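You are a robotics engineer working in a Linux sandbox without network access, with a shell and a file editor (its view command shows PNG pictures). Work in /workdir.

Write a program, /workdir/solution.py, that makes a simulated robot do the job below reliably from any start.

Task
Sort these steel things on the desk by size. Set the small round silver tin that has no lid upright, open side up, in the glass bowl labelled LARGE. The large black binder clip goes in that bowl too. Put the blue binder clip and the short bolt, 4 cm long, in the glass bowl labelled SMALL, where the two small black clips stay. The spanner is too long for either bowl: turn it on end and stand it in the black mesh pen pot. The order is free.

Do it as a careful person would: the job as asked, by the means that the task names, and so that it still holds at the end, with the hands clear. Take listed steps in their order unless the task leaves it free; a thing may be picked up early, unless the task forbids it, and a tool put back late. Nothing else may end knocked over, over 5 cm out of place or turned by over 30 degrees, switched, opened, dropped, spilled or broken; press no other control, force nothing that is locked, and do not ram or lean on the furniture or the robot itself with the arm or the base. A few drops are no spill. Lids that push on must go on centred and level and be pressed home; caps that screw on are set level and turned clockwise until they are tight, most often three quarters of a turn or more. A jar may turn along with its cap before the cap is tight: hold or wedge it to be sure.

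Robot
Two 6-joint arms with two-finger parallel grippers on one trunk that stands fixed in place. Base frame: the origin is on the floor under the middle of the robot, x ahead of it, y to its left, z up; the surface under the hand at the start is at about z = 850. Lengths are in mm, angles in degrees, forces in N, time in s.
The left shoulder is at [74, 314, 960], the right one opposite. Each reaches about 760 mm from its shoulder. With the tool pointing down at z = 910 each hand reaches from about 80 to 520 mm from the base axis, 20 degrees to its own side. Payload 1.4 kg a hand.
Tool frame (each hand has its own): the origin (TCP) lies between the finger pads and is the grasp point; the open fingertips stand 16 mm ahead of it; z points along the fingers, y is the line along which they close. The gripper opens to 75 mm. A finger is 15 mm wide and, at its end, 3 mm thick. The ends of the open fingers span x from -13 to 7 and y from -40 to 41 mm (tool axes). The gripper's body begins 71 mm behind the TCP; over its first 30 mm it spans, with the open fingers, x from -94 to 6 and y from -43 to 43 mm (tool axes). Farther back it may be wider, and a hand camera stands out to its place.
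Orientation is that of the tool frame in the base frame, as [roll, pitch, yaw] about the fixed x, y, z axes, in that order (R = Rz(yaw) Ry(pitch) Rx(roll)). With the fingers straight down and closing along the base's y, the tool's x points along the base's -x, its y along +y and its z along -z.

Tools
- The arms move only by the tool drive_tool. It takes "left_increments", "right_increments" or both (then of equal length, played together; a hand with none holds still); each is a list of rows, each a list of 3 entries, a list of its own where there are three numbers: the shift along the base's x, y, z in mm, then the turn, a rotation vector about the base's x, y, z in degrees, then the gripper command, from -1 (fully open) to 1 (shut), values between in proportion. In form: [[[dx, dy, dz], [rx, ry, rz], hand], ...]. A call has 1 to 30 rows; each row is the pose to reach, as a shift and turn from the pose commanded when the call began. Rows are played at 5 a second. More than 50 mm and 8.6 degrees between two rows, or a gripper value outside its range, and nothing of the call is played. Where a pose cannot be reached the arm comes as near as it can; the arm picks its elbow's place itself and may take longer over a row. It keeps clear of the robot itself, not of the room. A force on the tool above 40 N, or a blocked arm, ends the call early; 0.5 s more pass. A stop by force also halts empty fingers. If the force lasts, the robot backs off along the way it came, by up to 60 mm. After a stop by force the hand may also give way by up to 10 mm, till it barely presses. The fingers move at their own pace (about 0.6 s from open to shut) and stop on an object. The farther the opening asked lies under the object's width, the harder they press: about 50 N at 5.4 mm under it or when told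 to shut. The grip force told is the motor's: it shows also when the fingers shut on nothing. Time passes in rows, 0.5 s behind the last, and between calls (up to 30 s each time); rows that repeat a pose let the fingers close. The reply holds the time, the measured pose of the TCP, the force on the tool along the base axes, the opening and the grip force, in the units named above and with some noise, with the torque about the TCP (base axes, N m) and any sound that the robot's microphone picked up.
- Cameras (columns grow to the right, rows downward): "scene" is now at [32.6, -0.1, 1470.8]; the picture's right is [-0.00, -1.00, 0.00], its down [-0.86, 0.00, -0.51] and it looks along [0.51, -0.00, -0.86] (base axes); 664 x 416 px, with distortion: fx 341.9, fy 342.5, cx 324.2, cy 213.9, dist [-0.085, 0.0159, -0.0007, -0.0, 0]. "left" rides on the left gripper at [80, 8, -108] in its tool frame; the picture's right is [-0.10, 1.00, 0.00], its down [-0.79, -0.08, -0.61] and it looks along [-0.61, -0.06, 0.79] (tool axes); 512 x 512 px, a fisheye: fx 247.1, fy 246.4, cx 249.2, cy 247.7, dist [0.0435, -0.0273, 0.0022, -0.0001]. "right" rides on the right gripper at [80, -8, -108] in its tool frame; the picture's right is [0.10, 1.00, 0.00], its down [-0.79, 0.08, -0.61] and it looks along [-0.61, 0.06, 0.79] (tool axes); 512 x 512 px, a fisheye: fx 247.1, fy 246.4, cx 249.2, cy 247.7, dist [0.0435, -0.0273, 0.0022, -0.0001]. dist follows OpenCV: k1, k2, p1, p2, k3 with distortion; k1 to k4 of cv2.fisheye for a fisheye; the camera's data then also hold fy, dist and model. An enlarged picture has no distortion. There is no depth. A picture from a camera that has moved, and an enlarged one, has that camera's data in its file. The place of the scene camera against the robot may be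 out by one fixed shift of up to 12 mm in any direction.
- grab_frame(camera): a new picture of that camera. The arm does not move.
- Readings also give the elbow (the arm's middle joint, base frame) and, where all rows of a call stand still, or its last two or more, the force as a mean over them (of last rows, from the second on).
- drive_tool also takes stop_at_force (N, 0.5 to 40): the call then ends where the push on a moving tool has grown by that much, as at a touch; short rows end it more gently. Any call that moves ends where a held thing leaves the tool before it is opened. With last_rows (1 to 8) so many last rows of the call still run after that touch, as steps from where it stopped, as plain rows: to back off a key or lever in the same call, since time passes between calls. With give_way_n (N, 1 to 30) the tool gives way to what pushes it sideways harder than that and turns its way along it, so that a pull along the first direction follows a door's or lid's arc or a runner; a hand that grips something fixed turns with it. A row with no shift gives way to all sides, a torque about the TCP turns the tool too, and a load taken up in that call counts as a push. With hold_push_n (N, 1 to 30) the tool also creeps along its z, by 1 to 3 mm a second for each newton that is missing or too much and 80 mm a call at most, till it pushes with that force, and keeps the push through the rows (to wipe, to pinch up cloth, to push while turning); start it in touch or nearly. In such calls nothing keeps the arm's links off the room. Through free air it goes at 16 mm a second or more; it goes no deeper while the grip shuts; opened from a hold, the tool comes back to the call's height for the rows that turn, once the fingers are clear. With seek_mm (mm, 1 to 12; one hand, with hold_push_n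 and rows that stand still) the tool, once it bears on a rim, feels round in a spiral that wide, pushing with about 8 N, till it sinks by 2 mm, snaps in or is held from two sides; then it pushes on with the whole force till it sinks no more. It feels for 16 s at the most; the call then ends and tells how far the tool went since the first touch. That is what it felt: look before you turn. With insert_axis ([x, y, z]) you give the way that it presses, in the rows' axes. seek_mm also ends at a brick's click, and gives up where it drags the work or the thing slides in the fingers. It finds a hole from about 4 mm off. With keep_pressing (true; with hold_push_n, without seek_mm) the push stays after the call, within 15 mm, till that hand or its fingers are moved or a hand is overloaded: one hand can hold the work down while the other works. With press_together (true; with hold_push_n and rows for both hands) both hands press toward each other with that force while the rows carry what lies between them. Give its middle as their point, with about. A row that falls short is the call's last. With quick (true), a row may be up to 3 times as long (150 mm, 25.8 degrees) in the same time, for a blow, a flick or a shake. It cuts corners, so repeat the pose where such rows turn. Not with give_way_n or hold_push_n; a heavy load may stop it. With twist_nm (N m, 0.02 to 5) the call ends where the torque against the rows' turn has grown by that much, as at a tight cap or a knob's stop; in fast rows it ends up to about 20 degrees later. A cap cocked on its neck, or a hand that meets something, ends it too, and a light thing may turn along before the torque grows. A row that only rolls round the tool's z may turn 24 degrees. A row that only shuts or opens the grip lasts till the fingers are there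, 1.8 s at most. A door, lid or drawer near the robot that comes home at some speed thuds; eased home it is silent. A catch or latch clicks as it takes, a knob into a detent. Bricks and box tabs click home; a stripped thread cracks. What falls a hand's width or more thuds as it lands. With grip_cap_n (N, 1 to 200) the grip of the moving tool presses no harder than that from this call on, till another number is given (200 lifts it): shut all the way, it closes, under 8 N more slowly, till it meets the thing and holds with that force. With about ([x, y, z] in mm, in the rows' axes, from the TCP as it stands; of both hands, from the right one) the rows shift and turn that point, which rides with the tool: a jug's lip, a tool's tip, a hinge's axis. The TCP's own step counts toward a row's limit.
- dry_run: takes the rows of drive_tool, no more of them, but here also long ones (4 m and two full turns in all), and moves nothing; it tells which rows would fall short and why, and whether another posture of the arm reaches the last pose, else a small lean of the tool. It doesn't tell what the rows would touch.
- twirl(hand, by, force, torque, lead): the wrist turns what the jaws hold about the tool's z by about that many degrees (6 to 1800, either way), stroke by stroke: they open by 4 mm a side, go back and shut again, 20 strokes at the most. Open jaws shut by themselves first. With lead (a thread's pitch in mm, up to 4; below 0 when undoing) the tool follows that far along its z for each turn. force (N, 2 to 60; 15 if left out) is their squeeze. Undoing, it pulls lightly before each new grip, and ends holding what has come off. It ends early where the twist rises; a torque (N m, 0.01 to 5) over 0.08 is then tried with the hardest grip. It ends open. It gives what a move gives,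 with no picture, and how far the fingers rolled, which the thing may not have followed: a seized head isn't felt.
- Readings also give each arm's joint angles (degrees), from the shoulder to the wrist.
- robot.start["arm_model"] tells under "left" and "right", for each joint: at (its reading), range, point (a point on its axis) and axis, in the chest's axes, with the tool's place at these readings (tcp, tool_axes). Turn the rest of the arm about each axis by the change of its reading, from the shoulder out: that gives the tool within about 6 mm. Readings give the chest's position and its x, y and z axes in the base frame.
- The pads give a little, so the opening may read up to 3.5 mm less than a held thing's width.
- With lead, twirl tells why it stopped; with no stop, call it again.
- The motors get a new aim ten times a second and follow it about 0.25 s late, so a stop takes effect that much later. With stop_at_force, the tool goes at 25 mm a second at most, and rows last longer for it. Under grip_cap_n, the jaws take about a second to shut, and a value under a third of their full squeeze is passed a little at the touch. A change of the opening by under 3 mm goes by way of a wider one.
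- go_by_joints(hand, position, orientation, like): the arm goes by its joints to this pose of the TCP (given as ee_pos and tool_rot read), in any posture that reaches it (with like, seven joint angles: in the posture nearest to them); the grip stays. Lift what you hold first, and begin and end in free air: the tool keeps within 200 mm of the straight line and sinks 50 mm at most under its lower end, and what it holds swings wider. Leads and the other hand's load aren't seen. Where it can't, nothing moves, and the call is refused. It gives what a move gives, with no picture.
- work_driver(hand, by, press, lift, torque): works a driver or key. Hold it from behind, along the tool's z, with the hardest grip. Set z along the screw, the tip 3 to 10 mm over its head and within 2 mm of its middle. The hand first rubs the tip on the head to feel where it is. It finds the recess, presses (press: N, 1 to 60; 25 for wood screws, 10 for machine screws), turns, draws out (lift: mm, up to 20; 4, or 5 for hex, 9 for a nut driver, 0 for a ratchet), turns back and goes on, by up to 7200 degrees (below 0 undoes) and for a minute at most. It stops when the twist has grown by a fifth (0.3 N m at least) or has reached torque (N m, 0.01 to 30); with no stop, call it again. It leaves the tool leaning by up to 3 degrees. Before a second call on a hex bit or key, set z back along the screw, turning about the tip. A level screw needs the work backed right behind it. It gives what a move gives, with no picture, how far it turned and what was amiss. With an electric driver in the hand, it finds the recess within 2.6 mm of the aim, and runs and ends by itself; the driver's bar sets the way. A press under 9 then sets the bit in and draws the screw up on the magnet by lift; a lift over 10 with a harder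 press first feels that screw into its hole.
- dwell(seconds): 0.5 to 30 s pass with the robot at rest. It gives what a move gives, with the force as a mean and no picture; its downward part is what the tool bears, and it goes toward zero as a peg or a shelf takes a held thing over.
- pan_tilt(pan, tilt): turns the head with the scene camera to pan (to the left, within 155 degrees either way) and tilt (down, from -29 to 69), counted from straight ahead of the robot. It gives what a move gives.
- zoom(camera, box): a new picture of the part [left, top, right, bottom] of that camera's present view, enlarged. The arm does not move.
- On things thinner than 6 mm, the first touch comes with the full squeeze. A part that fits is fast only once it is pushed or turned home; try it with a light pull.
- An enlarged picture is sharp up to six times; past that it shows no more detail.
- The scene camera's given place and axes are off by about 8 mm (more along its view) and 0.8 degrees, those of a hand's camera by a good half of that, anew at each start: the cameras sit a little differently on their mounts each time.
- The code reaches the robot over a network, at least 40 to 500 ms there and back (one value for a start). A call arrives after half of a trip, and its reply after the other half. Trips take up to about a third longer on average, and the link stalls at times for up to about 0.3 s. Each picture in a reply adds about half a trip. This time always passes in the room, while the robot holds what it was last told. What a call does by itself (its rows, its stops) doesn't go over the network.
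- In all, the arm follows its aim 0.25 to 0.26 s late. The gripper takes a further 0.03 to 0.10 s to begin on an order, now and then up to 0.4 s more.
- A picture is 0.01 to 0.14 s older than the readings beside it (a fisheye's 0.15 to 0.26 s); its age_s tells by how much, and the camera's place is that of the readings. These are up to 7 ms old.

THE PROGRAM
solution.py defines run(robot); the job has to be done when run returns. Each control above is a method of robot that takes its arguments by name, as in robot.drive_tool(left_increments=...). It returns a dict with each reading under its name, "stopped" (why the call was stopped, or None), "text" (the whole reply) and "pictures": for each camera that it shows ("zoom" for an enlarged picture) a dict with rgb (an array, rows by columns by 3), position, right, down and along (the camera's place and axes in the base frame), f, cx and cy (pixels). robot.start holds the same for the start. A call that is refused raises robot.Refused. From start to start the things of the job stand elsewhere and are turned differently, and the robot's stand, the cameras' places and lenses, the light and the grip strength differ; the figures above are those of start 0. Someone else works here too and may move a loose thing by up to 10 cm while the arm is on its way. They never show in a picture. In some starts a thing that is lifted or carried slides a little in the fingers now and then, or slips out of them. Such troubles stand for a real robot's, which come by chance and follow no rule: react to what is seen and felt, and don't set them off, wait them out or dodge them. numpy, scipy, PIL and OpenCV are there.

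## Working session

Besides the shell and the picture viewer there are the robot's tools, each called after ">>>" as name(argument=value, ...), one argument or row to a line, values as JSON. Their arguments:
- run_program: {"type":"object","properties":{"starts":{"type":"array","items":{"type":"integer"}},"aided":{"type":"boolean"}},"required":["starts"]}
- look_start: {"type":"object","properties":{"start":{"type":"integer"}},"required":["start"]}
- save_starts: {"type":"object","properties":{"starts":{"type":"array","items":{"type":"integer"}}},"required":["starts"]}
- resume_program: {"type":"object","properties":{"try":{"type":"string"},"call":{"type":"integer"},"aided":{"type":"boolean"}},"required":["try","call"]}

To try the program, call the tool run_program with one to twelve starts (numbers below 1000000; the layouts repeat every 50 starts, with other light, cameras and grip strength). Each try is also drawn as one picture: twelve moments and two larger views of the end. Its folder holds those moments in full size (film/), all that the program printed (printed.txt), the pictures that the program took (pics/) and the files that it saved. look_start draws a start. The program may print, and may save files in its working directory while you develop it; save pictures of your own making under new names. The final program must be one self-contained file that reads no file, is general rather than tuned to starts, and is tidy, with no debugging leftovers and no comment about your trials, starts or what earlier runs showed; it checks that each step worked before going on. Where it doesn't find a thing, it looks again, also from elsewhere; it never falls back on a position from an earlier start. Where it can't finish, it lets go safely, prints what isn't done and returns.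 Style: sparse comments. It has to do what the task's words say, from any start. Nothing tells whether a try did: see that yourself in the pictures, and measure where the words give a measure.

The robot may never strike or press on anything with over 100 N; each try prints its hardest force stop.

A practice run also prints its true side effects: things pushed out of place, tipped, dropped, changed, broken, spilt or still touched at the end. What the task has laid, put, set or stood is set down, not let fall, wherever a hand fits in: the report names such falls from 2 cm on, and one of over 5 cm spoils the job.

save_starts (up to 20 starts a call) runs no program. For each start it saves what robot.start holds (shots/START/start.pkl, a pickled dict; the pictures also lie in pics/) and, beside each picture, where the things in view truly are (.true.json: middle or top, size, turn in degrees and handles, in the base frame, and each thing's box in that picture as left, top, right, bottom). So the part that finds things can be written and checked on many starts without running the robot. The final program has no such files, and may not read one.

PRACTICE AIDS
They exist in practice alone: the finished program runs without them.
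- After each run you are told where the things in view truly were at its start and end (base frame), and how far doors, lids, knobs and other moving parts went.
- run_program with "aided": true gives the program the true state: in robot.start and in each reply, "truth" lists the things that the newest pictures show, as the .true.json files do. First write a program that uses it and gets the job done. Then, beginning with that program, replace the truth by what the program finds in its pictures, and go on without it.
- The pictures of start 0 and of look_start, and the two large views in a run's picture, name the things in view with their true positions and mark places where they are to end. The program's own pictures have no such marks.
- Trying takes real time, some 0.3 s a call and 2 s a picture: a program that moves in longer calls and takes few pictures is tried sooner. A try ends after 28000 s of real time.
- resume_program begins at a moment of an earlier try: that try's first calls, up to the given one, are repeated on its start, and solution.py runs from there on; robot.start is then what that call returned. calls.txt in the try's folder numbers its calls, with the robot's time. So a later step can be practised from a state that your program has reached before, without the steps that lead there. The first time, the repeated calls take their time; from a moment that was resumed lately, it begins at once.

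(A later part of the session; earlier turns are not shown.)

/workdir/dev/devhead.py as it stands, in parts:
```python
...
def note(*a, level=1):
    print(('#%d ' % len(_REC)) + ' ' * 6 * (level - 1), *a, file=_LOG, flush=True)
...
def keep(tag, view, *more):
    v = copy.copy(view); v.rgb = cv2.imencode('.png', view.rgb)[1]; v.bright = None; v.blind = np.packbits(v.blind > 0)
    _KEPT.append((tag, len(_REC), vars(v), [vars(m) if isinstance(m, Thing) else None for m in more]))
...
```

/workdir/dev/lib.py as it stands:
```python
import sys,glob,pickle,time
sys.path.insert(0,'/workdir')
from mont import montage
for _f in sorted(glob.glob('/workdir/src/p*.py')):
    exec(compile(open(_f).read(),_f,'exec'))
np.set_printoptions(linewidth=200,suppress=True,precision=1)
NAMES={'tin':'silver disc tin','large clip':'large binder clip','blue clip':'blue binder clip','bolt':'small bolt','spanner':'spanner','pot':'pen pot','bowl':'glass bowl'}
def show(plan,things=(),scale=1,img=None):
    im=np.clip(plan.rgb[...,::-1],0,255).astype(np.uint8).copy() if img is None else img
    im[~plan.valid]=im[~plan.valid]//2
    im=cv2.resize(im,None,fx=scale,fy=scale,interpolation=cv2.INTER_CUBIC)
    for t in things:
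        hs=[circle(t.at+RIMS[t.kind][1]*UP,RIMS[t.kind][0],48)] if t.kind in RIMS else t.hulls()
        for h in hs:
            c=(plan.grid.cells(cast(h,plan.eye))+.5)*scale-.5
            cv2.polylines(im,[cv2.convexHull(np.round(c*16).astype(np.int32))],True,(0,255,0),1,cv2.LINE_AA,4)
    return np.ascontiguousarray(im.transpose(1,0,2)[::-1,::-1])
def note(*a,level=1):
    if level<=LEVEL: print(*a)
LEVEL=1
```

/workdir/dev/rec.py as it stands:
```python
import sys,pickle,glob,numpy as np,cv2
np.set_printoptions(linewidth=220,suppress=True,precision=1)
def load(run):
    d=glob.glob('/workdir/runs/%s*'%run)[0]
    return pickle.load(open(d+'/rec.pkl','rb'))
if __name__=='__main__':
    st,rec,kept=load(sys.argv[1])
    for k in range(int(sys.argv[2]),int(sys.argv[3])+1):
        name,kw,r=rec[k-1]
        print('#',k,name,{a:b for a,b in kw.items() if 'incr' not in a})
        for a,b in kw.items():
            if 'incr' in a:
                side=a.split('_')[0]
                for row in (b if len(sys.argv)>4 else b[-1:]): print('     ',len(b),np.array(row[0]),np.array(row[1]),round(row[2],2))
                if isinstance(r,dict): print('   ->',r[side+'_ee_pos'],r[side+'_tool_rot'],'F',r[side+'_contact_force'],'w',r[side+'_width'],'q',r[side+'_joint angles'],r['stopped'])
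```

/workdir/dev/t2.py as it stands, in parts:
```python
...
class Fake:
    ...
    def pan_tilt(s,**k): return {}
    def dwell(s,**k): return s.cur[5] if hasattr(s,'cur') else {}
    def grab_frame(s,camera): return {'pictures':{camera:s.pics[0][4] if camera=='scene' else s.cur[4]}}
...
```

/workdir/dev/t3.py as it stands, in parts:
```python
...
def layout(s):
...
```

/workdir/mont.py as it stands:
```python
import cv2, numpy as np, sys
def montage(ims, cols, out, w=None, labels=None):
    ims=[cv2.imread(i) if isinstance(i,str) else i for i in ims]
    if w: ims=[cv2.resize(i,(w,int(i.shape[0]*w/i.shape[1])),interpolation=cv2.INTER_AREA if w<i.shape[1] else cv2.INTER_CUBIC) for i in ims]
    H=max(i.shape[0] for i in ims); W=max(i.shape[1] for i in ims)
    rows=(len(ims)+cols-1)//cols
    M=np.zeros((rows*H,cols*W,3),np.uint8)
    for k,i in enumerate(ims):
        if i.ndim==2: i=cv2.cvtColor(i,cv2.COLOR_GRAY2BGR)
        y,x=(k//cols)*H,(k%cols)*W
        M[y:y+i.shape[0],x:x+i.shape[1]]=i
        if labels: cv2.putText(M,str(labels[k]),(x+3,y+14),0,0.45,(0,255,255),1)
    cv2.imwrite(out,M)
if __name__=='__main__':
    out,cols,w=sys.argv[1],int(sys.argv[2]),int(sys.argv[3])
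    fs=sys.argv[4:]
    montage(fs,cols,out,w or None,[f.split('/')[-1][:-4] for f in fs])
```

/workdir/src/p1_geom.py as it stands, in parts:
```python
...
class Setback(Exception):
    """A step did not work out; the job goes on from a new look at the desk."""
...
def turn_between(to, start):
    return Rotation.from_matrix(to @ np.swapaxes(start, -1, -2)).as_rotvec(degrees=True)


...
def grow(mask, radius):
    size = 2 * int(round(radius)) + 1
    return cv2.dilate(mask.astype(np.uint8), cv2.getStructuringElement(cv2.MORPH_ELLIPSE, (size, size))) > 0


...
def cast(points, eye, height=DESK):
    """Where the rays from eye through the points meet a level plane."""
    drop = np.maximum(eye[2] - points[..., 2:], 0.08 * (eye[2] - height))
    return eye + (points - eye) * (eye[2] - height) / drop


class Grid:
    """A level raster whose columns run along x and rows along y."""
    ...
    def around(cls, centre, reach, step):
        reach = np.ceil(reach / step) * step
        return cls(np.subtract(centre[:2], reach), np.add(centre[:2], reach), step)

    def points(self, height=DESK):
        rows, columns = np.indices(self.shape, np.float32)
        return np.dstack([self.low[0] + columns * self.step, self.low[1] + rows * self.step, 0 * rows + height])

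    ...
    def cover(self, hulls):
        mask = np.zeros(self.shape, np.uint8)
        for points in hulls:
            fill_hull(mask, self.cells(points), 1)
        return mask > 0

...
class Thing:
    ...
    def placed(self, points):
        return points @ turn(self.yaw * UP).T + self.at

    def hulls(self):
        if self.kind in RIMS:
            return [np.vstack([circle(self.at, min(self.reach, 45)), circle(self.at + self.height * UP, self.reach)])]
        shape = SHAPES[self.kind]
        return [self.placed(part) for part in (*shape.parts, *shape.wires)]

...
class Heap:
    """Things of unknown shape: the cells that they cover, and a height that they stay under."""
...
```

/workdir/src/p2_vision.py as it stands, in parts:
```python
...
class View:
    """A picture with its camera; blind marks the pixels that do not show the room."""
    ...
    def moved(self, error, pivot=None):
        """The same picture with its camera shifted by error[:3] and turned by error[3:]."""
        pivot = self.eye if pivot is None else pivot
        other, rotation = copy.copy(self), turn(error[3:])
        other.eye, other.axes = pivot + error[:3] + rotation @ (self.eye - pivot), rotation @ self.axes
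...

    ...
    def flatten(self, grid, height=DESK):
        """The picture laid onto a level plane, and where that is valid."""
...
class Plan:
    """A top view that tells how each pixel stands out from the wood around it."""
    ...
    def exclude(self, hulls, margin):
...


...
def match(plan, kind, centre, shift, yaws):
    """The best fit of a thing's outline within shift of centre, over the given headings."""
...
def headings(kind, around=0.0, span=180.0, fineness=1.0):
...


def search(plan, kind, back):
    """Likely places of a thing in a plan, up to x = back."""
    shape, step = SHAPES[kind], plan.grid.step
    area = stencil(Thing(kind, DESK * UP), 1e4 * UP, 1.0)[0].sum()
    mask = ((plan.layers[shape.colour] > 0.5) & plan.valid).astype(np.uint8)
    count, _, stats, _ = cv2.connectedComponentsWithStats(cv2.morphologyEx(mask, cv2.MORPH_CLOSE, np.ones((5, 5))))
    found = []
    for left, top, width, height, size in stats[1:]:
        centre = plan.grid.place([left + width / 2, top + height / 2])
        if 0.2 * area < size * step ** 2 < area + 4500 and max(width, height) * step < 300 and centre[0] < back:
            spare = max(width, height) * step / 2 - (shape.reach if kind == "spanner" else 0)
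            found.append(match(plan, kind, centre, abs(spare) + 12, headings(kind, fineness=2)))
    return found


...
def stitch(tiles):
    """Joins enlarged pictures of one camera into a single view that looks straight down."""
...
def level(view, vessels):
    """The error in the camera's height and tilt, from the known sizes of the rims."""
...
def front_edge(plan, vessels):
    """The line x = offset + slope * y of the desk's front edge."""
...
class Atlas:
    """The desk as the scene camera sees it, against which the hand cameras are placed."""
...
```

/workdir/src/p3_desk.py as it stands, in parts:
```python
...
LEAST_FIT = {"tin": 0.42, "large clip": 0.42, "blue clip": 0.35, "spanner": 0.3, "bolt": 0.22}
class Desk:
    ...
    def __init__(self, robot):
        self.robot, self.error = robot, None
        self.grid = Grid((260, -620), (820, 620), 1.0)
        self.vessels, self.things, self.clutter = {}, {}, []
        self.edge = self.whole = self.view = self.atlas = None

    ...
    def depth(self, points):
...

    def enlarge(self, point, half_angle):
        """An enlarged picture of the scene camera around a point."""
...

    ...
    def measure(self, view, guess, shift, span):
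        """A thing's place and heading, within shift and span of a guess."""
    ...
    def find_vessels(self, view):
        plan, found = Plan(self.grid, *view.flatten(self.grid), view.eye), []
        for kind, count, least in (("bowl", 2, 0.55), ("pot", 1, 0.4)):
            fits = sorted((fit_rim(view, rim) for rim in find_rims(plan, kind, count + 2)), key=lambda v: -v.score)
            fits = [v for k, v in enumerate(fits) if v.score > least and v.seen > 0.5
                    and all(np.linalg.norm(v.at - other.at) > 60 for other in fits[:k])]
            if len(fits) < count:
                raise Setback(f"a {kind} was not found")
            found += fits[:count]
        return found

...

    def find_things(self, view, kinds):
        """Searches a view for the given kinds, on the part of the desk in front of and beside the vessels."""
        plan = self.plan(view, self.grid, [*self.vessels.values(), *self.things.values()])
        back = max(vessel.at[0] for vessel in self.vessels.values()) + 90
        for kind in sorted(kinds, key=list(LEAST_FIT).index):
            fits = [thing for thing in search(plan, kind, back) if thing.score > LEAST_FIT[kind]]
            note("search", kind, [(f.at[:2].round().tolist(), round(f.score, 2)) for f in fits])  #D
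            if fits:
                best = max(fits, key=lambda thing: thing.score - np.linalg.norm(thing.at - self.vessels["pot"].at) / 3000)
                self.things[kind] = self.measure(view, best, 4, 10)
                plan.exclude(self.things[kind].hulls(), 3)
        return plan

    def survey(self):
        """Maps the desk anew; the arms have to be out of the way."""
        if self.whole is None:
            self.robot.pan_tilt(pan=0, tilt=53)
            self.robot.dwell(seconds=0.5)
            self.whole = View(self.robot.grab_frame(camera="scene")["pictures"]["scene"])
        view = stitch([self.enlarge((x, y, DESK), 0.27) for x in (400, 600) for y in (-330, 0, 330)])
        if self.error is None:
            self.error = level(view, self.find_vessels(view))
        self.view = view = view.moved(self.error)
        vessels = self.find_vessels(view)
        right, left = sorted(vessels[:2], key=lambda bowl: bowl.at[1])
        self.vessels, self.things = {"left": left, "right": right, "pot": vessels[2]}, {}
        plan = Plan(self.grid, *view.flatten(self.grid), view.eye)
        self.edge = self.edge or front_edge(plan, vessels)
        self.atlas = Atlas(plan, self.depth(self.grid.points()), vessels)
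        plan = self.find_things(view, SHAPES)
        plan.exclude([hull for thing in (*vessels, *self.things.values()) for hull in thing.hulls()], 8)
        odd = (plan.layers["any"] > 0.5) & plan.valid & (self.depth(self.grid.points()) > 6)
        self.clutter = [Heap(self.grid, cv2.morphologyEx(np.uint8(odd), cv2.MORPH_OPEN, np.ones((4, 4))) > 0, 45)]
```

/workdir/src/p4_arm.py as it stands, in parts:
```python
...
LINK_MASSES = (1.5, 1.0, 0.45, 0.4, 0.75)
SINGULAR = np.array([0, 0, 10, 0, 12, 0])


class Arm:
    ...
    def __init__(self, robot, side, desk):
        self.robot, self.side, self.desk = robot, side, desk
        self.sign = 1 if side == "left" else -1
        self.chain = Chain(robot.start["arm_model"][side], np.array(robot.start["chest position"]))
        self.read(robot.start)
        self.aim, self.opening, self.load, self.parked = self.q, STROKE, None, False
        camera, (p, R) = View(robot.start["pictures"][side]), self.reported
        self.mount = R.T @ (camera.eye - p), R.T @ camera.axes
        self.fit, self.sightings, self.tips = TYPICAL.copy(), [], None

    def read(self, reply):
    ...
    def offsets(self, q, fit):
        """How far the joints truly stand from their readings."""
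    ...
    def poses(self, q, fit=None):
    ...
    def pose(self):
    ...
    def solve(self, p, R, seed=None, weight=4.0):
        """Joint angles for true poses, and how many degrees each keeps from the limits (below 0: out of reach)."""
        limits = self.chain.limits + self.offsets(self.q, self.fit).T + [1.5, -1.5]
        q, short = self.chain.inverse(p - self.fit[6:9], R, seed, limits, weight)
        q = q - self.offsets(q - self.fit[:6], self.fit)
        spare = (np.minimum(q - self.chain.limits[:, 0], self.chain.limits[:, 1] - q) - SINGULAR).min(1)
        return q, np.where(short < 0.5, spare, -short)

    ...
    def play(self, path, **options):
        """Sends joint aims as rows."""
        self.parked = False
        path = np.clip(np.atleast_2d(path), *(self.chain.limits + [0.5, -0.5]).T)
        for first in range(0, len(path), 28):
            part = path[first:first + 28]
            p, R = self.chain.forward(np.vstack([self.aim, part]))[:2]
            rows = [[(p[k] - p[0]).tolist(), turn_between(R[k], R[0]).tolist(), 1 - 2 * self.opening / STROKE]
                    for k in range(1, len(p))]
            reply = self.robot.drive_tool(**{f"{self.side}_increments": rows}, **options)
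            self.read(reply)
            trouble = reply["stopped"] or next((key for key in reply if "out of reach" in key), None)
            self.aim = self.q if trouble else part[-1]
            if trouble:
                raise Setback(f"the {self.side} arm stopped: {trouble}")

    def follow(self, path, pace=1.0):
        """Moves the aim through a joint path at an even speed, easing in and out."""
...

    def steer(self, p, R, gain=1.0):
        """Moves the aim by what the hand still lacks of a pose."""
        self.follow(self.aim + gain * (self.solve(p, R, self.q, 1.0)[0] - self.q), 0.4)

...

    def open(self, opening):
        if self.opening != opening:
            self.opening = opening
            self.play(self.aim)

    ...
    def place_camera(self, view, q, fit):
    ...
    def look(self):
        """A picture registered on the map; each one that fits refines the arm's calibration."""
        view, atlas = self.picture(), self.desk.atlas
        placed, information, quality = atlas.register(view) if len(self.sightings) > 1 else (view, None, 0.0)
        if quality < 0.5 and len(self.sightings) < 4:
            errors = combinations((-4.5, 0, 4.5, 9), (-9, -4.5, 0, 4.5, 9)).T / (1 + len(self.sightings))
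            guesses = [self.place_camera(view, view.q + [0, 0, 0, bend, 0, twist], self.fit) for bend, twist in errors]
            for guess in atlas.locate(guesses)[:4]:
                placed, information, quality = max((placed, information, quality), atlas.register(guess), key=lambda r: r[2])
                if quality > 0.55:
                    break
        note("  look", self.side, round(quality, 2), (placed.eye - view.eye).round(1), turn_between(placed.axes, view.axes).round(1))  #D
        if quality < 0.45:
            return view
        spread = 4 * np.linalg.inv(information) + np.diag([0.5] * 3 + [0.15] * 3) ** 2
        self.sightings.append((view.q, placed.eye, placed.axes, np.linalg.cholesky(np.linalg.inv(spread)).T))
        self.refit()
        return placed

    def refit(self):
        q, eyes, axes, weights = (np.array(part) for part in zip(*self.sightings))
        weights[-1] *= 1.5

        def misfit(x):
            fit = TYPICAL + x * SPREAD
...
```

```bash
cd /workdir; cat dev/t3.py; python3 - <<'E'
import json,glob
for s in range(20):
    t=json.load(open(glob.glob(f'/workdir/shots/{s}/pics/*scene.true.json')[0]))
    t=t if isinstance(t,list) else t.get('things',t)
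    if s==0: print(t[0]); print([x['name'] for x in t])
    o=[]
    for key in ('disc tin','large binder','blue binder','bolt','spanner','bowl','pen pot'):
        for x in t:
            if key in x['name']:
                p=x.get('middle') or x.get('top'); o.append('%s(%d,%d)'%(key[:4],p[0],p[1]))
    print(s,' '.join(o))
E
```

```text
from lib import *
import json
class R_: pass
def layout(s):
    st=pickle.load(open(f'shots/{s}/start.pkl','rb')); th={}
    for c in ['scene','left','right']:
        for t in json.load(open(f'shots/{s}/pics/000_{c}.true.json'))['things']:
            if 'centre' in t: th[(t['name'],tuple(t['centre']))]=t
    r=R_(); r.start=st; d=Desk(r)
    b=sorted([t['centre'][:2] for t in th.values() if t['name']=='glass bowl'],key=lambda c:c[1])
    if len(b)<2: return None
    d.vessels={'right':Thing('bowl',[*b[0],850]),'left':Thing('bowl',[*b[1],850])}
    for t in th.values():
        for k,n in NAMES.items():
            if t['name']==n and k!='bowl':
                x=Thing(k,[*t['centre'][:2],850],t['yaw']+(90 if 'clip' in k else 0))
                (d.vessels if k=='pot' else d.things)[k]=x
    return d,[Arm(r,side,d) for side in('left','right')]
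def ypr(R):
    a=Rotation.from_matrix(R@DOWNWARD).as_euler('ZXY',degrees=True); return (round(a[0]),round(-a[2]),round(a[1]))
if __name__=='__main__':
  for s in map(int,sys.argv[1:]):
    L=layout(s)
    if L is None: continue
    d,arms=L; rng=np.random.default_rng(s); inside={'left':[],'right':[],'pot':[]}
    b=d.vessels['right']; g=Grid.around(b.at,60,.5); a=rng.uniform(0,360)
    inside['right'].append(Heap(g,g.cover([Thing('tin',b.at,a).placed(block((6,28),(-17,17),[0]))]),17))
    print('--',s,{k:v.at[:2].astype(int).tolist() for k,v in d.vessels.items()})
    for k,v in (('tin','left'),('large clip','left'),('blue clip','right'),('bolt','right'),('spanner','pot')):
        if k not in d.things: continue
        t0=time.time(); th=d.things[k]
        try:
            arm,g_,r=plan_transfer(arms if v=='pot' else [arms[v=='right']],th,d.vessels[v],inside[v],d.obstacles())
            print(f'{k:10s}',arm.side[0],'g %4.0f'%g_.cost,ypr(g_.R),g_.opening,'r %4.0f'%r.cost,ypr(r.R),'gap %.0f'%r.gap,*[float(x).__round__(1) for x in getattr(r,'info',())],'t %.1f'%(time.time()-t0))
            c=r.p+r.R@g_.load.centre; ax=r.R@g_.load.axes[:,0]
            inside[v].append(Thing(k,[c[0],c[1],856],np.degrees(np.arctan2(ax[1],ax[0]))))
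        except Setback as e: print(k,'FAIL',th.at,th.yaw)
        del d.things[k]
{'name': 'silver disc tin', 'centre': [476.0, 340.0, 859.0], 'size': [40.0, 40.0, 19.0], 'yaw': -1.0, 'tilt': 0, 'foot_top_z': [850.0, 869.0], 'box': [156, 173, 178, 192]}
['silver disc tin', 'LARGE bowl', 'large binder clip', 'glass bowl', 'blue binder clip', 'glass bowl', 'small bolt', 'spanner', 'pen pot', 'blue binder clip lever', 'blue binder clip lever', 'blue binder clip jaw', 'small binder clip jaw', 'usb stick', 'large binder clip jaw', 'large binder clip lever']Traceback (most recent call last):
  File "<stdin>", line 10, in <module>
TypeError: 'NoneType' object is not subscriptable
```

```bash
cd /workdir; cat > dev/t6.py <<'E'
from t3 import *
for s in range(20):
    L=layout(s)
    if L is None: print(s,None); continue
    d,_=L
    print(s,' '.join('%s(%d,%d)'%(k[:5],*v.at[:2]) for k,v in {**d.vessels,**d.things}.items()))
E
python3 dev/t6.py
```

```text
0 right(541,-74) left(548,189) pot(503,60) tin(476,340) large(389,251) blue (440,-184) bolt(370,-88) spann(371,133)
1 right(540,-270) left(549,126) pot(570,-10) tin(507,287) large(454,84) blue (459,-289) bolt(507,-129) spann(382,20)
2 right(530,-229) left(613,110) pot(613,-45) tin(428,299) large(560,236) blue (420,-159) bolt(431,-260) spann(486,3)
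3 right(578,-250) left(594,156) pot(626,6) tin(536,367) large(440,173) blue (483,-212) bolt(503,-150) spann(454,37)
4 right(660,-234) left(650,170) pot(634,23) tin(481,268) large(564,190) blue (501,-128) bolt(463,-77) spann(520,20)
5 right(524,-163) left(534,82) pot(560,-30) tin(459,295) large(423,163) blue (476,-283) bolt(396,-222) spann(398,-6)
6 right(581,-201) left(570,112) pot(622,-29) tin(463,220) large(532,7) blue (433,-297) bolt(476,-151) spann(442,21)
7 right(519,-60) left(570,242) pot(495,102) tin(448,458) large(370,229) blue (442,-310) bolt(413,-23) spann(385,101)
8 right(643,-197) left(600,262) pot(588,43) tin(595,430) large(467,344) blue (565,-78) bolt(597,-63) spann(443,50)
9 right(535,-181) left(550,155) pot(566,-49) tin(411,240) large(375,22) blue (415,-333) bolt(434,-174) spann(438,-14)
10 right(580,-247) left(621,245) pot(539,65) tin(471,260) large(422,36) blue (445,-384) bolt(441,-292) spann(460,-135)
11 right(538,-176) left(577,115) pot(600,-17) tin(528,247) large(427,240) bolt(518,-78) spann(455,38)
12 right(659,-263) left(576,231) pot(515,23) tin(444,324) large(451,229) blue (561,-345) bolt(497,-256) spann(418,40)
13 right(543,-58) left(536,186) pot(539,70) tin(439,463) large(539,275) blue (453,-194) bolt(408,-175) spann(400,92)
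14 right(591,-309) left(515,112) pot(566,-61) tin(462,339) large(426,266) blue (488,-349) bolt(415,-193) spann(413,-35)
15 right(615,-236) left(567,166) pot(619,-72) tin(448,326) large(497,259) bolt(508,-271) spann(482,-26)
16 right(528,-260) left(520,106) pot(580,-86) tin(608,290) large(367,80) bolt(367,-99) spann(463,-68)
17 right(606,-268) left(573,293) pot(606,-21) tin(438,386) large(414,274) blue (449,-302) bolt(591,-166) spann(501,-43)
18 right(584,-174) left(619,156) pot(623,-3) tin(587,377) large(547,251) bolt(556,-275) spann(487,43)
19 right(514,-254) left(543,225) pot(494,-33) tin(329,209) large(403,237) bolt(439,-131) spann(340,-72)
```

```bash
cd /workdir; cat >> dev/lib.py <<'E'
def unkeep(d):
    v=View.__new__(View); v.__dict__.update(d); v.rgb=cv2.imdecode(d['rgb'],1); v.bright=np.log(v.rgb.mean(2,dtype=np.float32)+8)
    v.blind=np.unpackbits(d['blind'])[:v.bright.size].reshape(v.bright.shape); return v
def unthing(d):
    t=Thing.__new__(Thing); t.__dict__.update(d); return t
def tile(ims,cols,name,size=None):
    if size: ims=[cv2.resize(i,size,interpolation=cv2.INTER_AREA) for i in ims]
    h=max(i.shape[0] for i in ims); w=max(i.shape[1] for i in ims); rows=-(-len(ims)//cols)
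    out=np.zeros((rows*h,cols*w,3),np.uint8)
    for k,i in enumerate(ims): out[k//cols*h:k//cols*h+i.shape[0],k%cols*w:k%cols*w+i.shape[1]]=i if i.ndim==3 else i[...,None]
    cv2.imwrite('/workdir/v/'+name,out)
def label(im,t):
    im=np.ascontiguousarray(im); cv2.putText(im,t,(3,14),0,0.5,(0,0,0),3); cv2.putText(im,t,(3,14),0,0.5,(0,255,255),1); return im
E
cat > dev/t7.py <<'E'
from lib import *
from rec import load
st,rec,kept=load('007')
ims=[]
for tag,n,d,th in kept:
    if tag=='inspect':
        v=unkeep(d); at=np.array([536,134,850.]) if n in(49,143) else np.array([533,-261,850.])
        g=Grid.around(at,70,0.35); rgb,valid=v.flatten(g,DESK+11)
        ims.append(label(show(Plan(g,rgb,valid,v.eye)),str(n)))
tile(ims,3,'a.png')
E
python3 dev/t7.py
```

```text
(no output)
```

View /workdir/v/a.png

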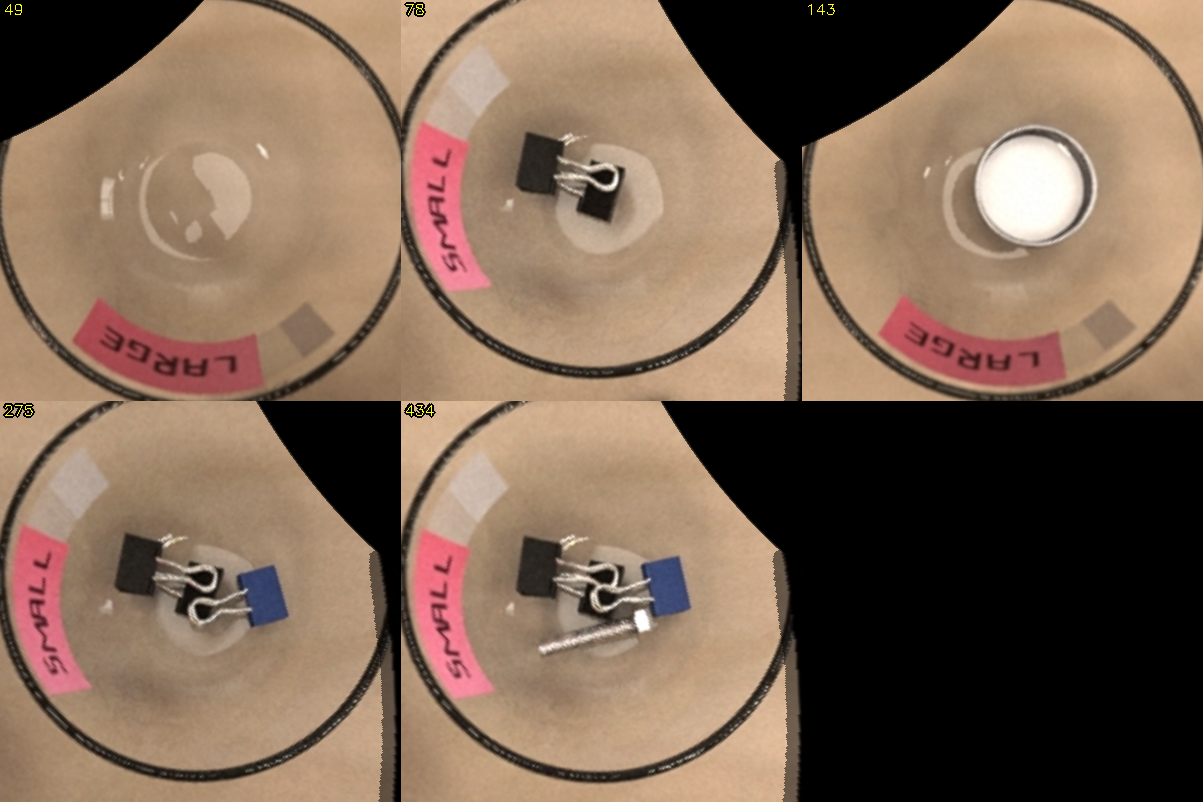

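```bash
cd /workdir; cp -r src src_007; python3 - <<'E'
import re
def sub(f,a,b,n=1):
    s=open(f).read(); assert s.count(a)>=1,(f,a); assert n==0 or s.count(a)==n,(f,a,s.count(a)); open(f,'w').write(s.replace(a,b))
f='src/p4_arm.py'
sub(f,'''SINGULAR = np.array([0, 0, 10, 0, 12, 0])
''','''# the arm does not follow its aim well with the elbow or the wrist nearly in line
SINGULAR = np.array([[0, 0], [0, 0], [29, 0], [0, 0], [10, -10], [0, 0]])
''')
sub(f,'''        self.read(robot.start)
        self.aim,''','''        self.limits = self.chain.limits + SINGULAR
        self.read(robot.start)
        self.aim,''')
sub(f,'''        limits = self.chain.limits + self.offsets(self.q, self.fit).T + [1.5, -1.5]''','''        limits = self.limits + self.offsets(self.q, self.fit).T + [1.5, -1.5]''')
sub(f,'''(np.minimum(q - self.chain.limits[:, 0], self.chain.limits[:, 1] - q) - SINGULAR).min(1)''','''np.minimum(q - self.limits[:, 0], self.limits[:, 1] - q).min(1)''')
sub(f,'''*(self.chain.limits + [0.5, -0.5]).T)''','''*(self.chain.limits + 0.9 * SINGULAR + [0.5, -0.5]).T)''')
s=open(f).read()
a=s.index('    def steer(self'); b=s.index('    def open(self')
s=s[:a]+'''    def steer(self, p, R):
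        """Moves the aim by what the hand still lacks of a pose."""
        self.follow(self.aim + self.solve(p, R, self.q, 0.5)[0] - self.q, 0.4)

    def settle(self, p, R):
        """Brings the hand over a point; its height matters little."""
        for _ in range(5):
            at = self.pose()[0]
            if np.linalg.norm((p - at)[:2]) < 1.5:
                break
            self.steer(np.append(p[:2], at[2]), R)

    def lower(self, p, R, feel=0.0):
        """Sinks straight down to a pose, and on by feel, unless the hand meets something; tells how far above it stays.

        Friction lets the aim run ahead of the hand, so a halt well above the pose has to last to count as a touch.
        """
        stalled, slack, rest = 0.0, 14.0, self.aim
        for _ in range(70):
            height = self.pose()[0][2] - p[2]
            lag = self.pose()[0][2] - self.poses(self.aim)[0][0, 2]
            if stalled > 3.5 + 4 * max(height - 1, 0) or (stalled > 6 and lag > slack + 6):
                self.play((rest + self.aim) / 2 if height < 1 else rest)
                break
            if height + feel < 0.8:
                break
            step = min(np.clip(0.6 * (height - 6), 2, 15), max(height + feel, 1.2), 15 if stalled < 1 else 3)
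            self.steer(p + (height - step) * UP, R)
            sunk = height - (self.pose()[0][2] - p[2])
            if sunk > 0.4 * step:
                stalled, slack, rest = 0.0, max(slack, lag), self.aim
            else:
                stalled += step - sunk
            note("   lower", round(step, 1), round(sunk, 1), round(lag, 1), (self.pose()[0] - p).round(1), turn_between(self.pose()[1], R).round(1), level=2)  #D
        return self.pose()[0][2] - p[2]

'''+s[b:]
open(f,'w').write(s)
sub(f,'''        if quality < 0.45:
            return view
''','''        odd = self.tips is not None and np.linalg.norm(turn_between(placed.axes, view.axes)) > 3
        if quality < 0.45 or (odd and quality < 0.7):
            return view
''')
sub(f,'''        self.refit()
        return placed
''','''        self.refit()
        fitted = self.place_camera(view, view.q, self.fit)
        lever = fitted.axes.T @ (self.poses(view.q)[0][0] - fitted.eye)
        rest = placed.eye - fitted.eye + (placed.axes - fitted.axes) @ lever
        self.fit[6:9] += np.clip(0.7 * rest, -4, 4)
        note("  rest", rest.round(1), level=2)  #D
        return placed
''')

f='src/p2_vision.py'
sub(f,'''    count, _, stats, _ = cv2.connectedComponentsWithStats(cv2.morphologyEx(mask, cv2.MORPH_CLOSE, np.ones((5, 5))))
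    found = []
    for left, top, width, height, size in stats[1:]:
''','''    _, labels, stats, _ = cv2.connectedComponentsWithStats(cv2.morphologyEx(mask, cv2.MORPH_CLOSE, np.ones((5, 5))))
    found = []
    for label, (left, top, width, height, size) in enumerate(stats[1:], 1):
''')
sub(f,'''            found.append(match(plan, kind, centre, abs(spare) + 12, headings(kind, fineness=2)))
''','''            thing = match(plan, kind, centre, abs(spare) + 12, headings(kind, fineness=2))
            covered = grow(plan.grid.cover(cast(hull, plan.eye) for hull in thing.hulls()), 3 / step)
            thing.stray = ((labels == label) & ~covered).sum() * step ** 2 / area  #D
            if shape.colour != "steel":
                thing.score -= 0.5 * min(((labels == label) & ~covered).sum() * step ** 2 / area, 1)
            found.append(thing)
''')

f='src/p3_desk.py'
sub(f,'''        self.vessels, self.things, self.clutter = {}, {}, []
''','''        self.vessels, self.things, self.clutter, self.decoys = {}, {}, [], {}
''')
s=open(f).read()
a=s.index('    def find_things(self')
s=s[:a]+'''    def find_things(self, view, kinds):
        """Searches a view for the given kinds. What else looked like a thing when it was first found is not it."""
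        plan = self.plan(view, self.grid, [*self.vessels.values(), *self.things.values()])
        back = max(vessel.at[0] for vessel in self.vessels.values()) + 90
        for kind in sorted(kinds, key=list(LEAST_FIT).index):
            fits = sorted(search(plan, kind, back), key=lambda fit: np.linalg.norm(fit.at - self.vessels["pot"].at) / 3000 - fit.score)
            note("search", kind, [(f.at[:2].round().tolist(), round(f.score, 2), round(f.stray, 2)) for f in fits if f.score > 0.7 * LEAST_FIT[kind]], level=2)  #D
            for fit in fits:
                decoys = [other.score + 0.12 for other in self.decoys.get(kind, ()) if np.linalg.norm(other.at - fit.at) < 15]
                if fit.score > max([LEAST_FIT[kind], *decoys]):
                    self.decoys.setdefault(kind, [other for other in fits if np.linalg.norm(other.at - fit.at) > 30])
                    self.things[kind] = self.measure(view, fit, 4, 10)
                    plan.exclude(self.things[kind].hulls(), 3)
                    break
        return plan

    def scan(self):
        return stitch([self.enlarge((x, y, DESK), 0.27) for x in (400, 600) for y in (-330, 0, 330)])

    def aim_camera(self):
        """Finds a place for the head from which it sees the three vessels, and levels its camera on them."""
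        for pan, tilt in ((0, 53), (0, 46), (12, 57), (-12, 57)):
            self.robot.pan_tilt(pan=pan, tilt=tilt)
            self.robot.dwell(seconds=0.5)
            self.whole = View(self.robot.grab_frame(camera="scene")["pictures"]["scene"])
            view = self.scan()
            vessels = self.find_vessels(view)
            if vessels:
                self.error = level(view, vessels)
                return view
        raise Setback("the bowls and the pot were not found")

    def survey(self, kinds):
        """Maps the desk anew; the arms have to be out of the way."""
        view = (self.aim_camera() if self.error is None else self.scan()).moved(self.error)
        vessels = self.find_vessels(view)
        if not vessels:
            raise Setback("a bowl or the pot was not found")
        right, left = sorted(vessels[:2], key=lambda bowl: bowl.at[1])
        self.view, self.vessels, self.things = view, {"left": left, "right": right, "pot": vessels[2]}, {}
        plan = Plan(self.grid, *view.flatten(self.grid), view.eye)
        self.edge = self.edge or front_edge(plan, vessels)
        self.atlas = Atlas(plan, self.depth(self.grid.points()), vessels)
        plan = self.find_things(view, kinds)
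        plan.exclude([hull for thing in (*vessels, *self.things.values()) for hull in thing.hulls()], 8)
        odd = (plan.layers["any"] > 0.5) & plan.valid & (self.depth(self.grid.points()) > 6)
        self.clutter = [Heap(self.grid, cv2.morphologyEx(np.uint8(odd), cv2.MORPH_OPEN, np.ones((4, 4))) > 0, 45)]
        keep("survey", view, *vessels, *self.things.values())  #D
'''
open(f,'w').write(s)
sub(f,'''                raise Setback(f"a {kind} was not found")
''','''                return None
''')
E
grep -n "PROFILES\|def gap_table" src/*.py | cut -c1-140
```

```text
src/p1_geom.py:261:PROFILES = {"bowl": ([0, 22, 30, 37, 43, 47, 49, 49.5, 53], [6, 6, 7.5, 12, 20, 31, 43, 56, 56]),
src/p1_geom.py:267:def gap_table(radii, heights):
src/p1_geom.py:273:GAPS = {kind: gap_table(*profile) for kind, profile in PROFILES.items()}
src/p1_geom.py:279:        if kind in PROFILES:
src/p1_geom.py:280:            self.reach, self.height = (values[-1] for values in PROFILES[kind])
src/p5_plan.py:130:    lift = (DESK + np.interp(radius, *PROFILES["bowl"]) - points[..., 2]).max(1) + 1.5
src/p5_plan.py:137:    floor = DESK + np.interp(np.linalg.norm(spots - bowl.at, axis=1) + 6, *PROFILES["bowl"])
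```

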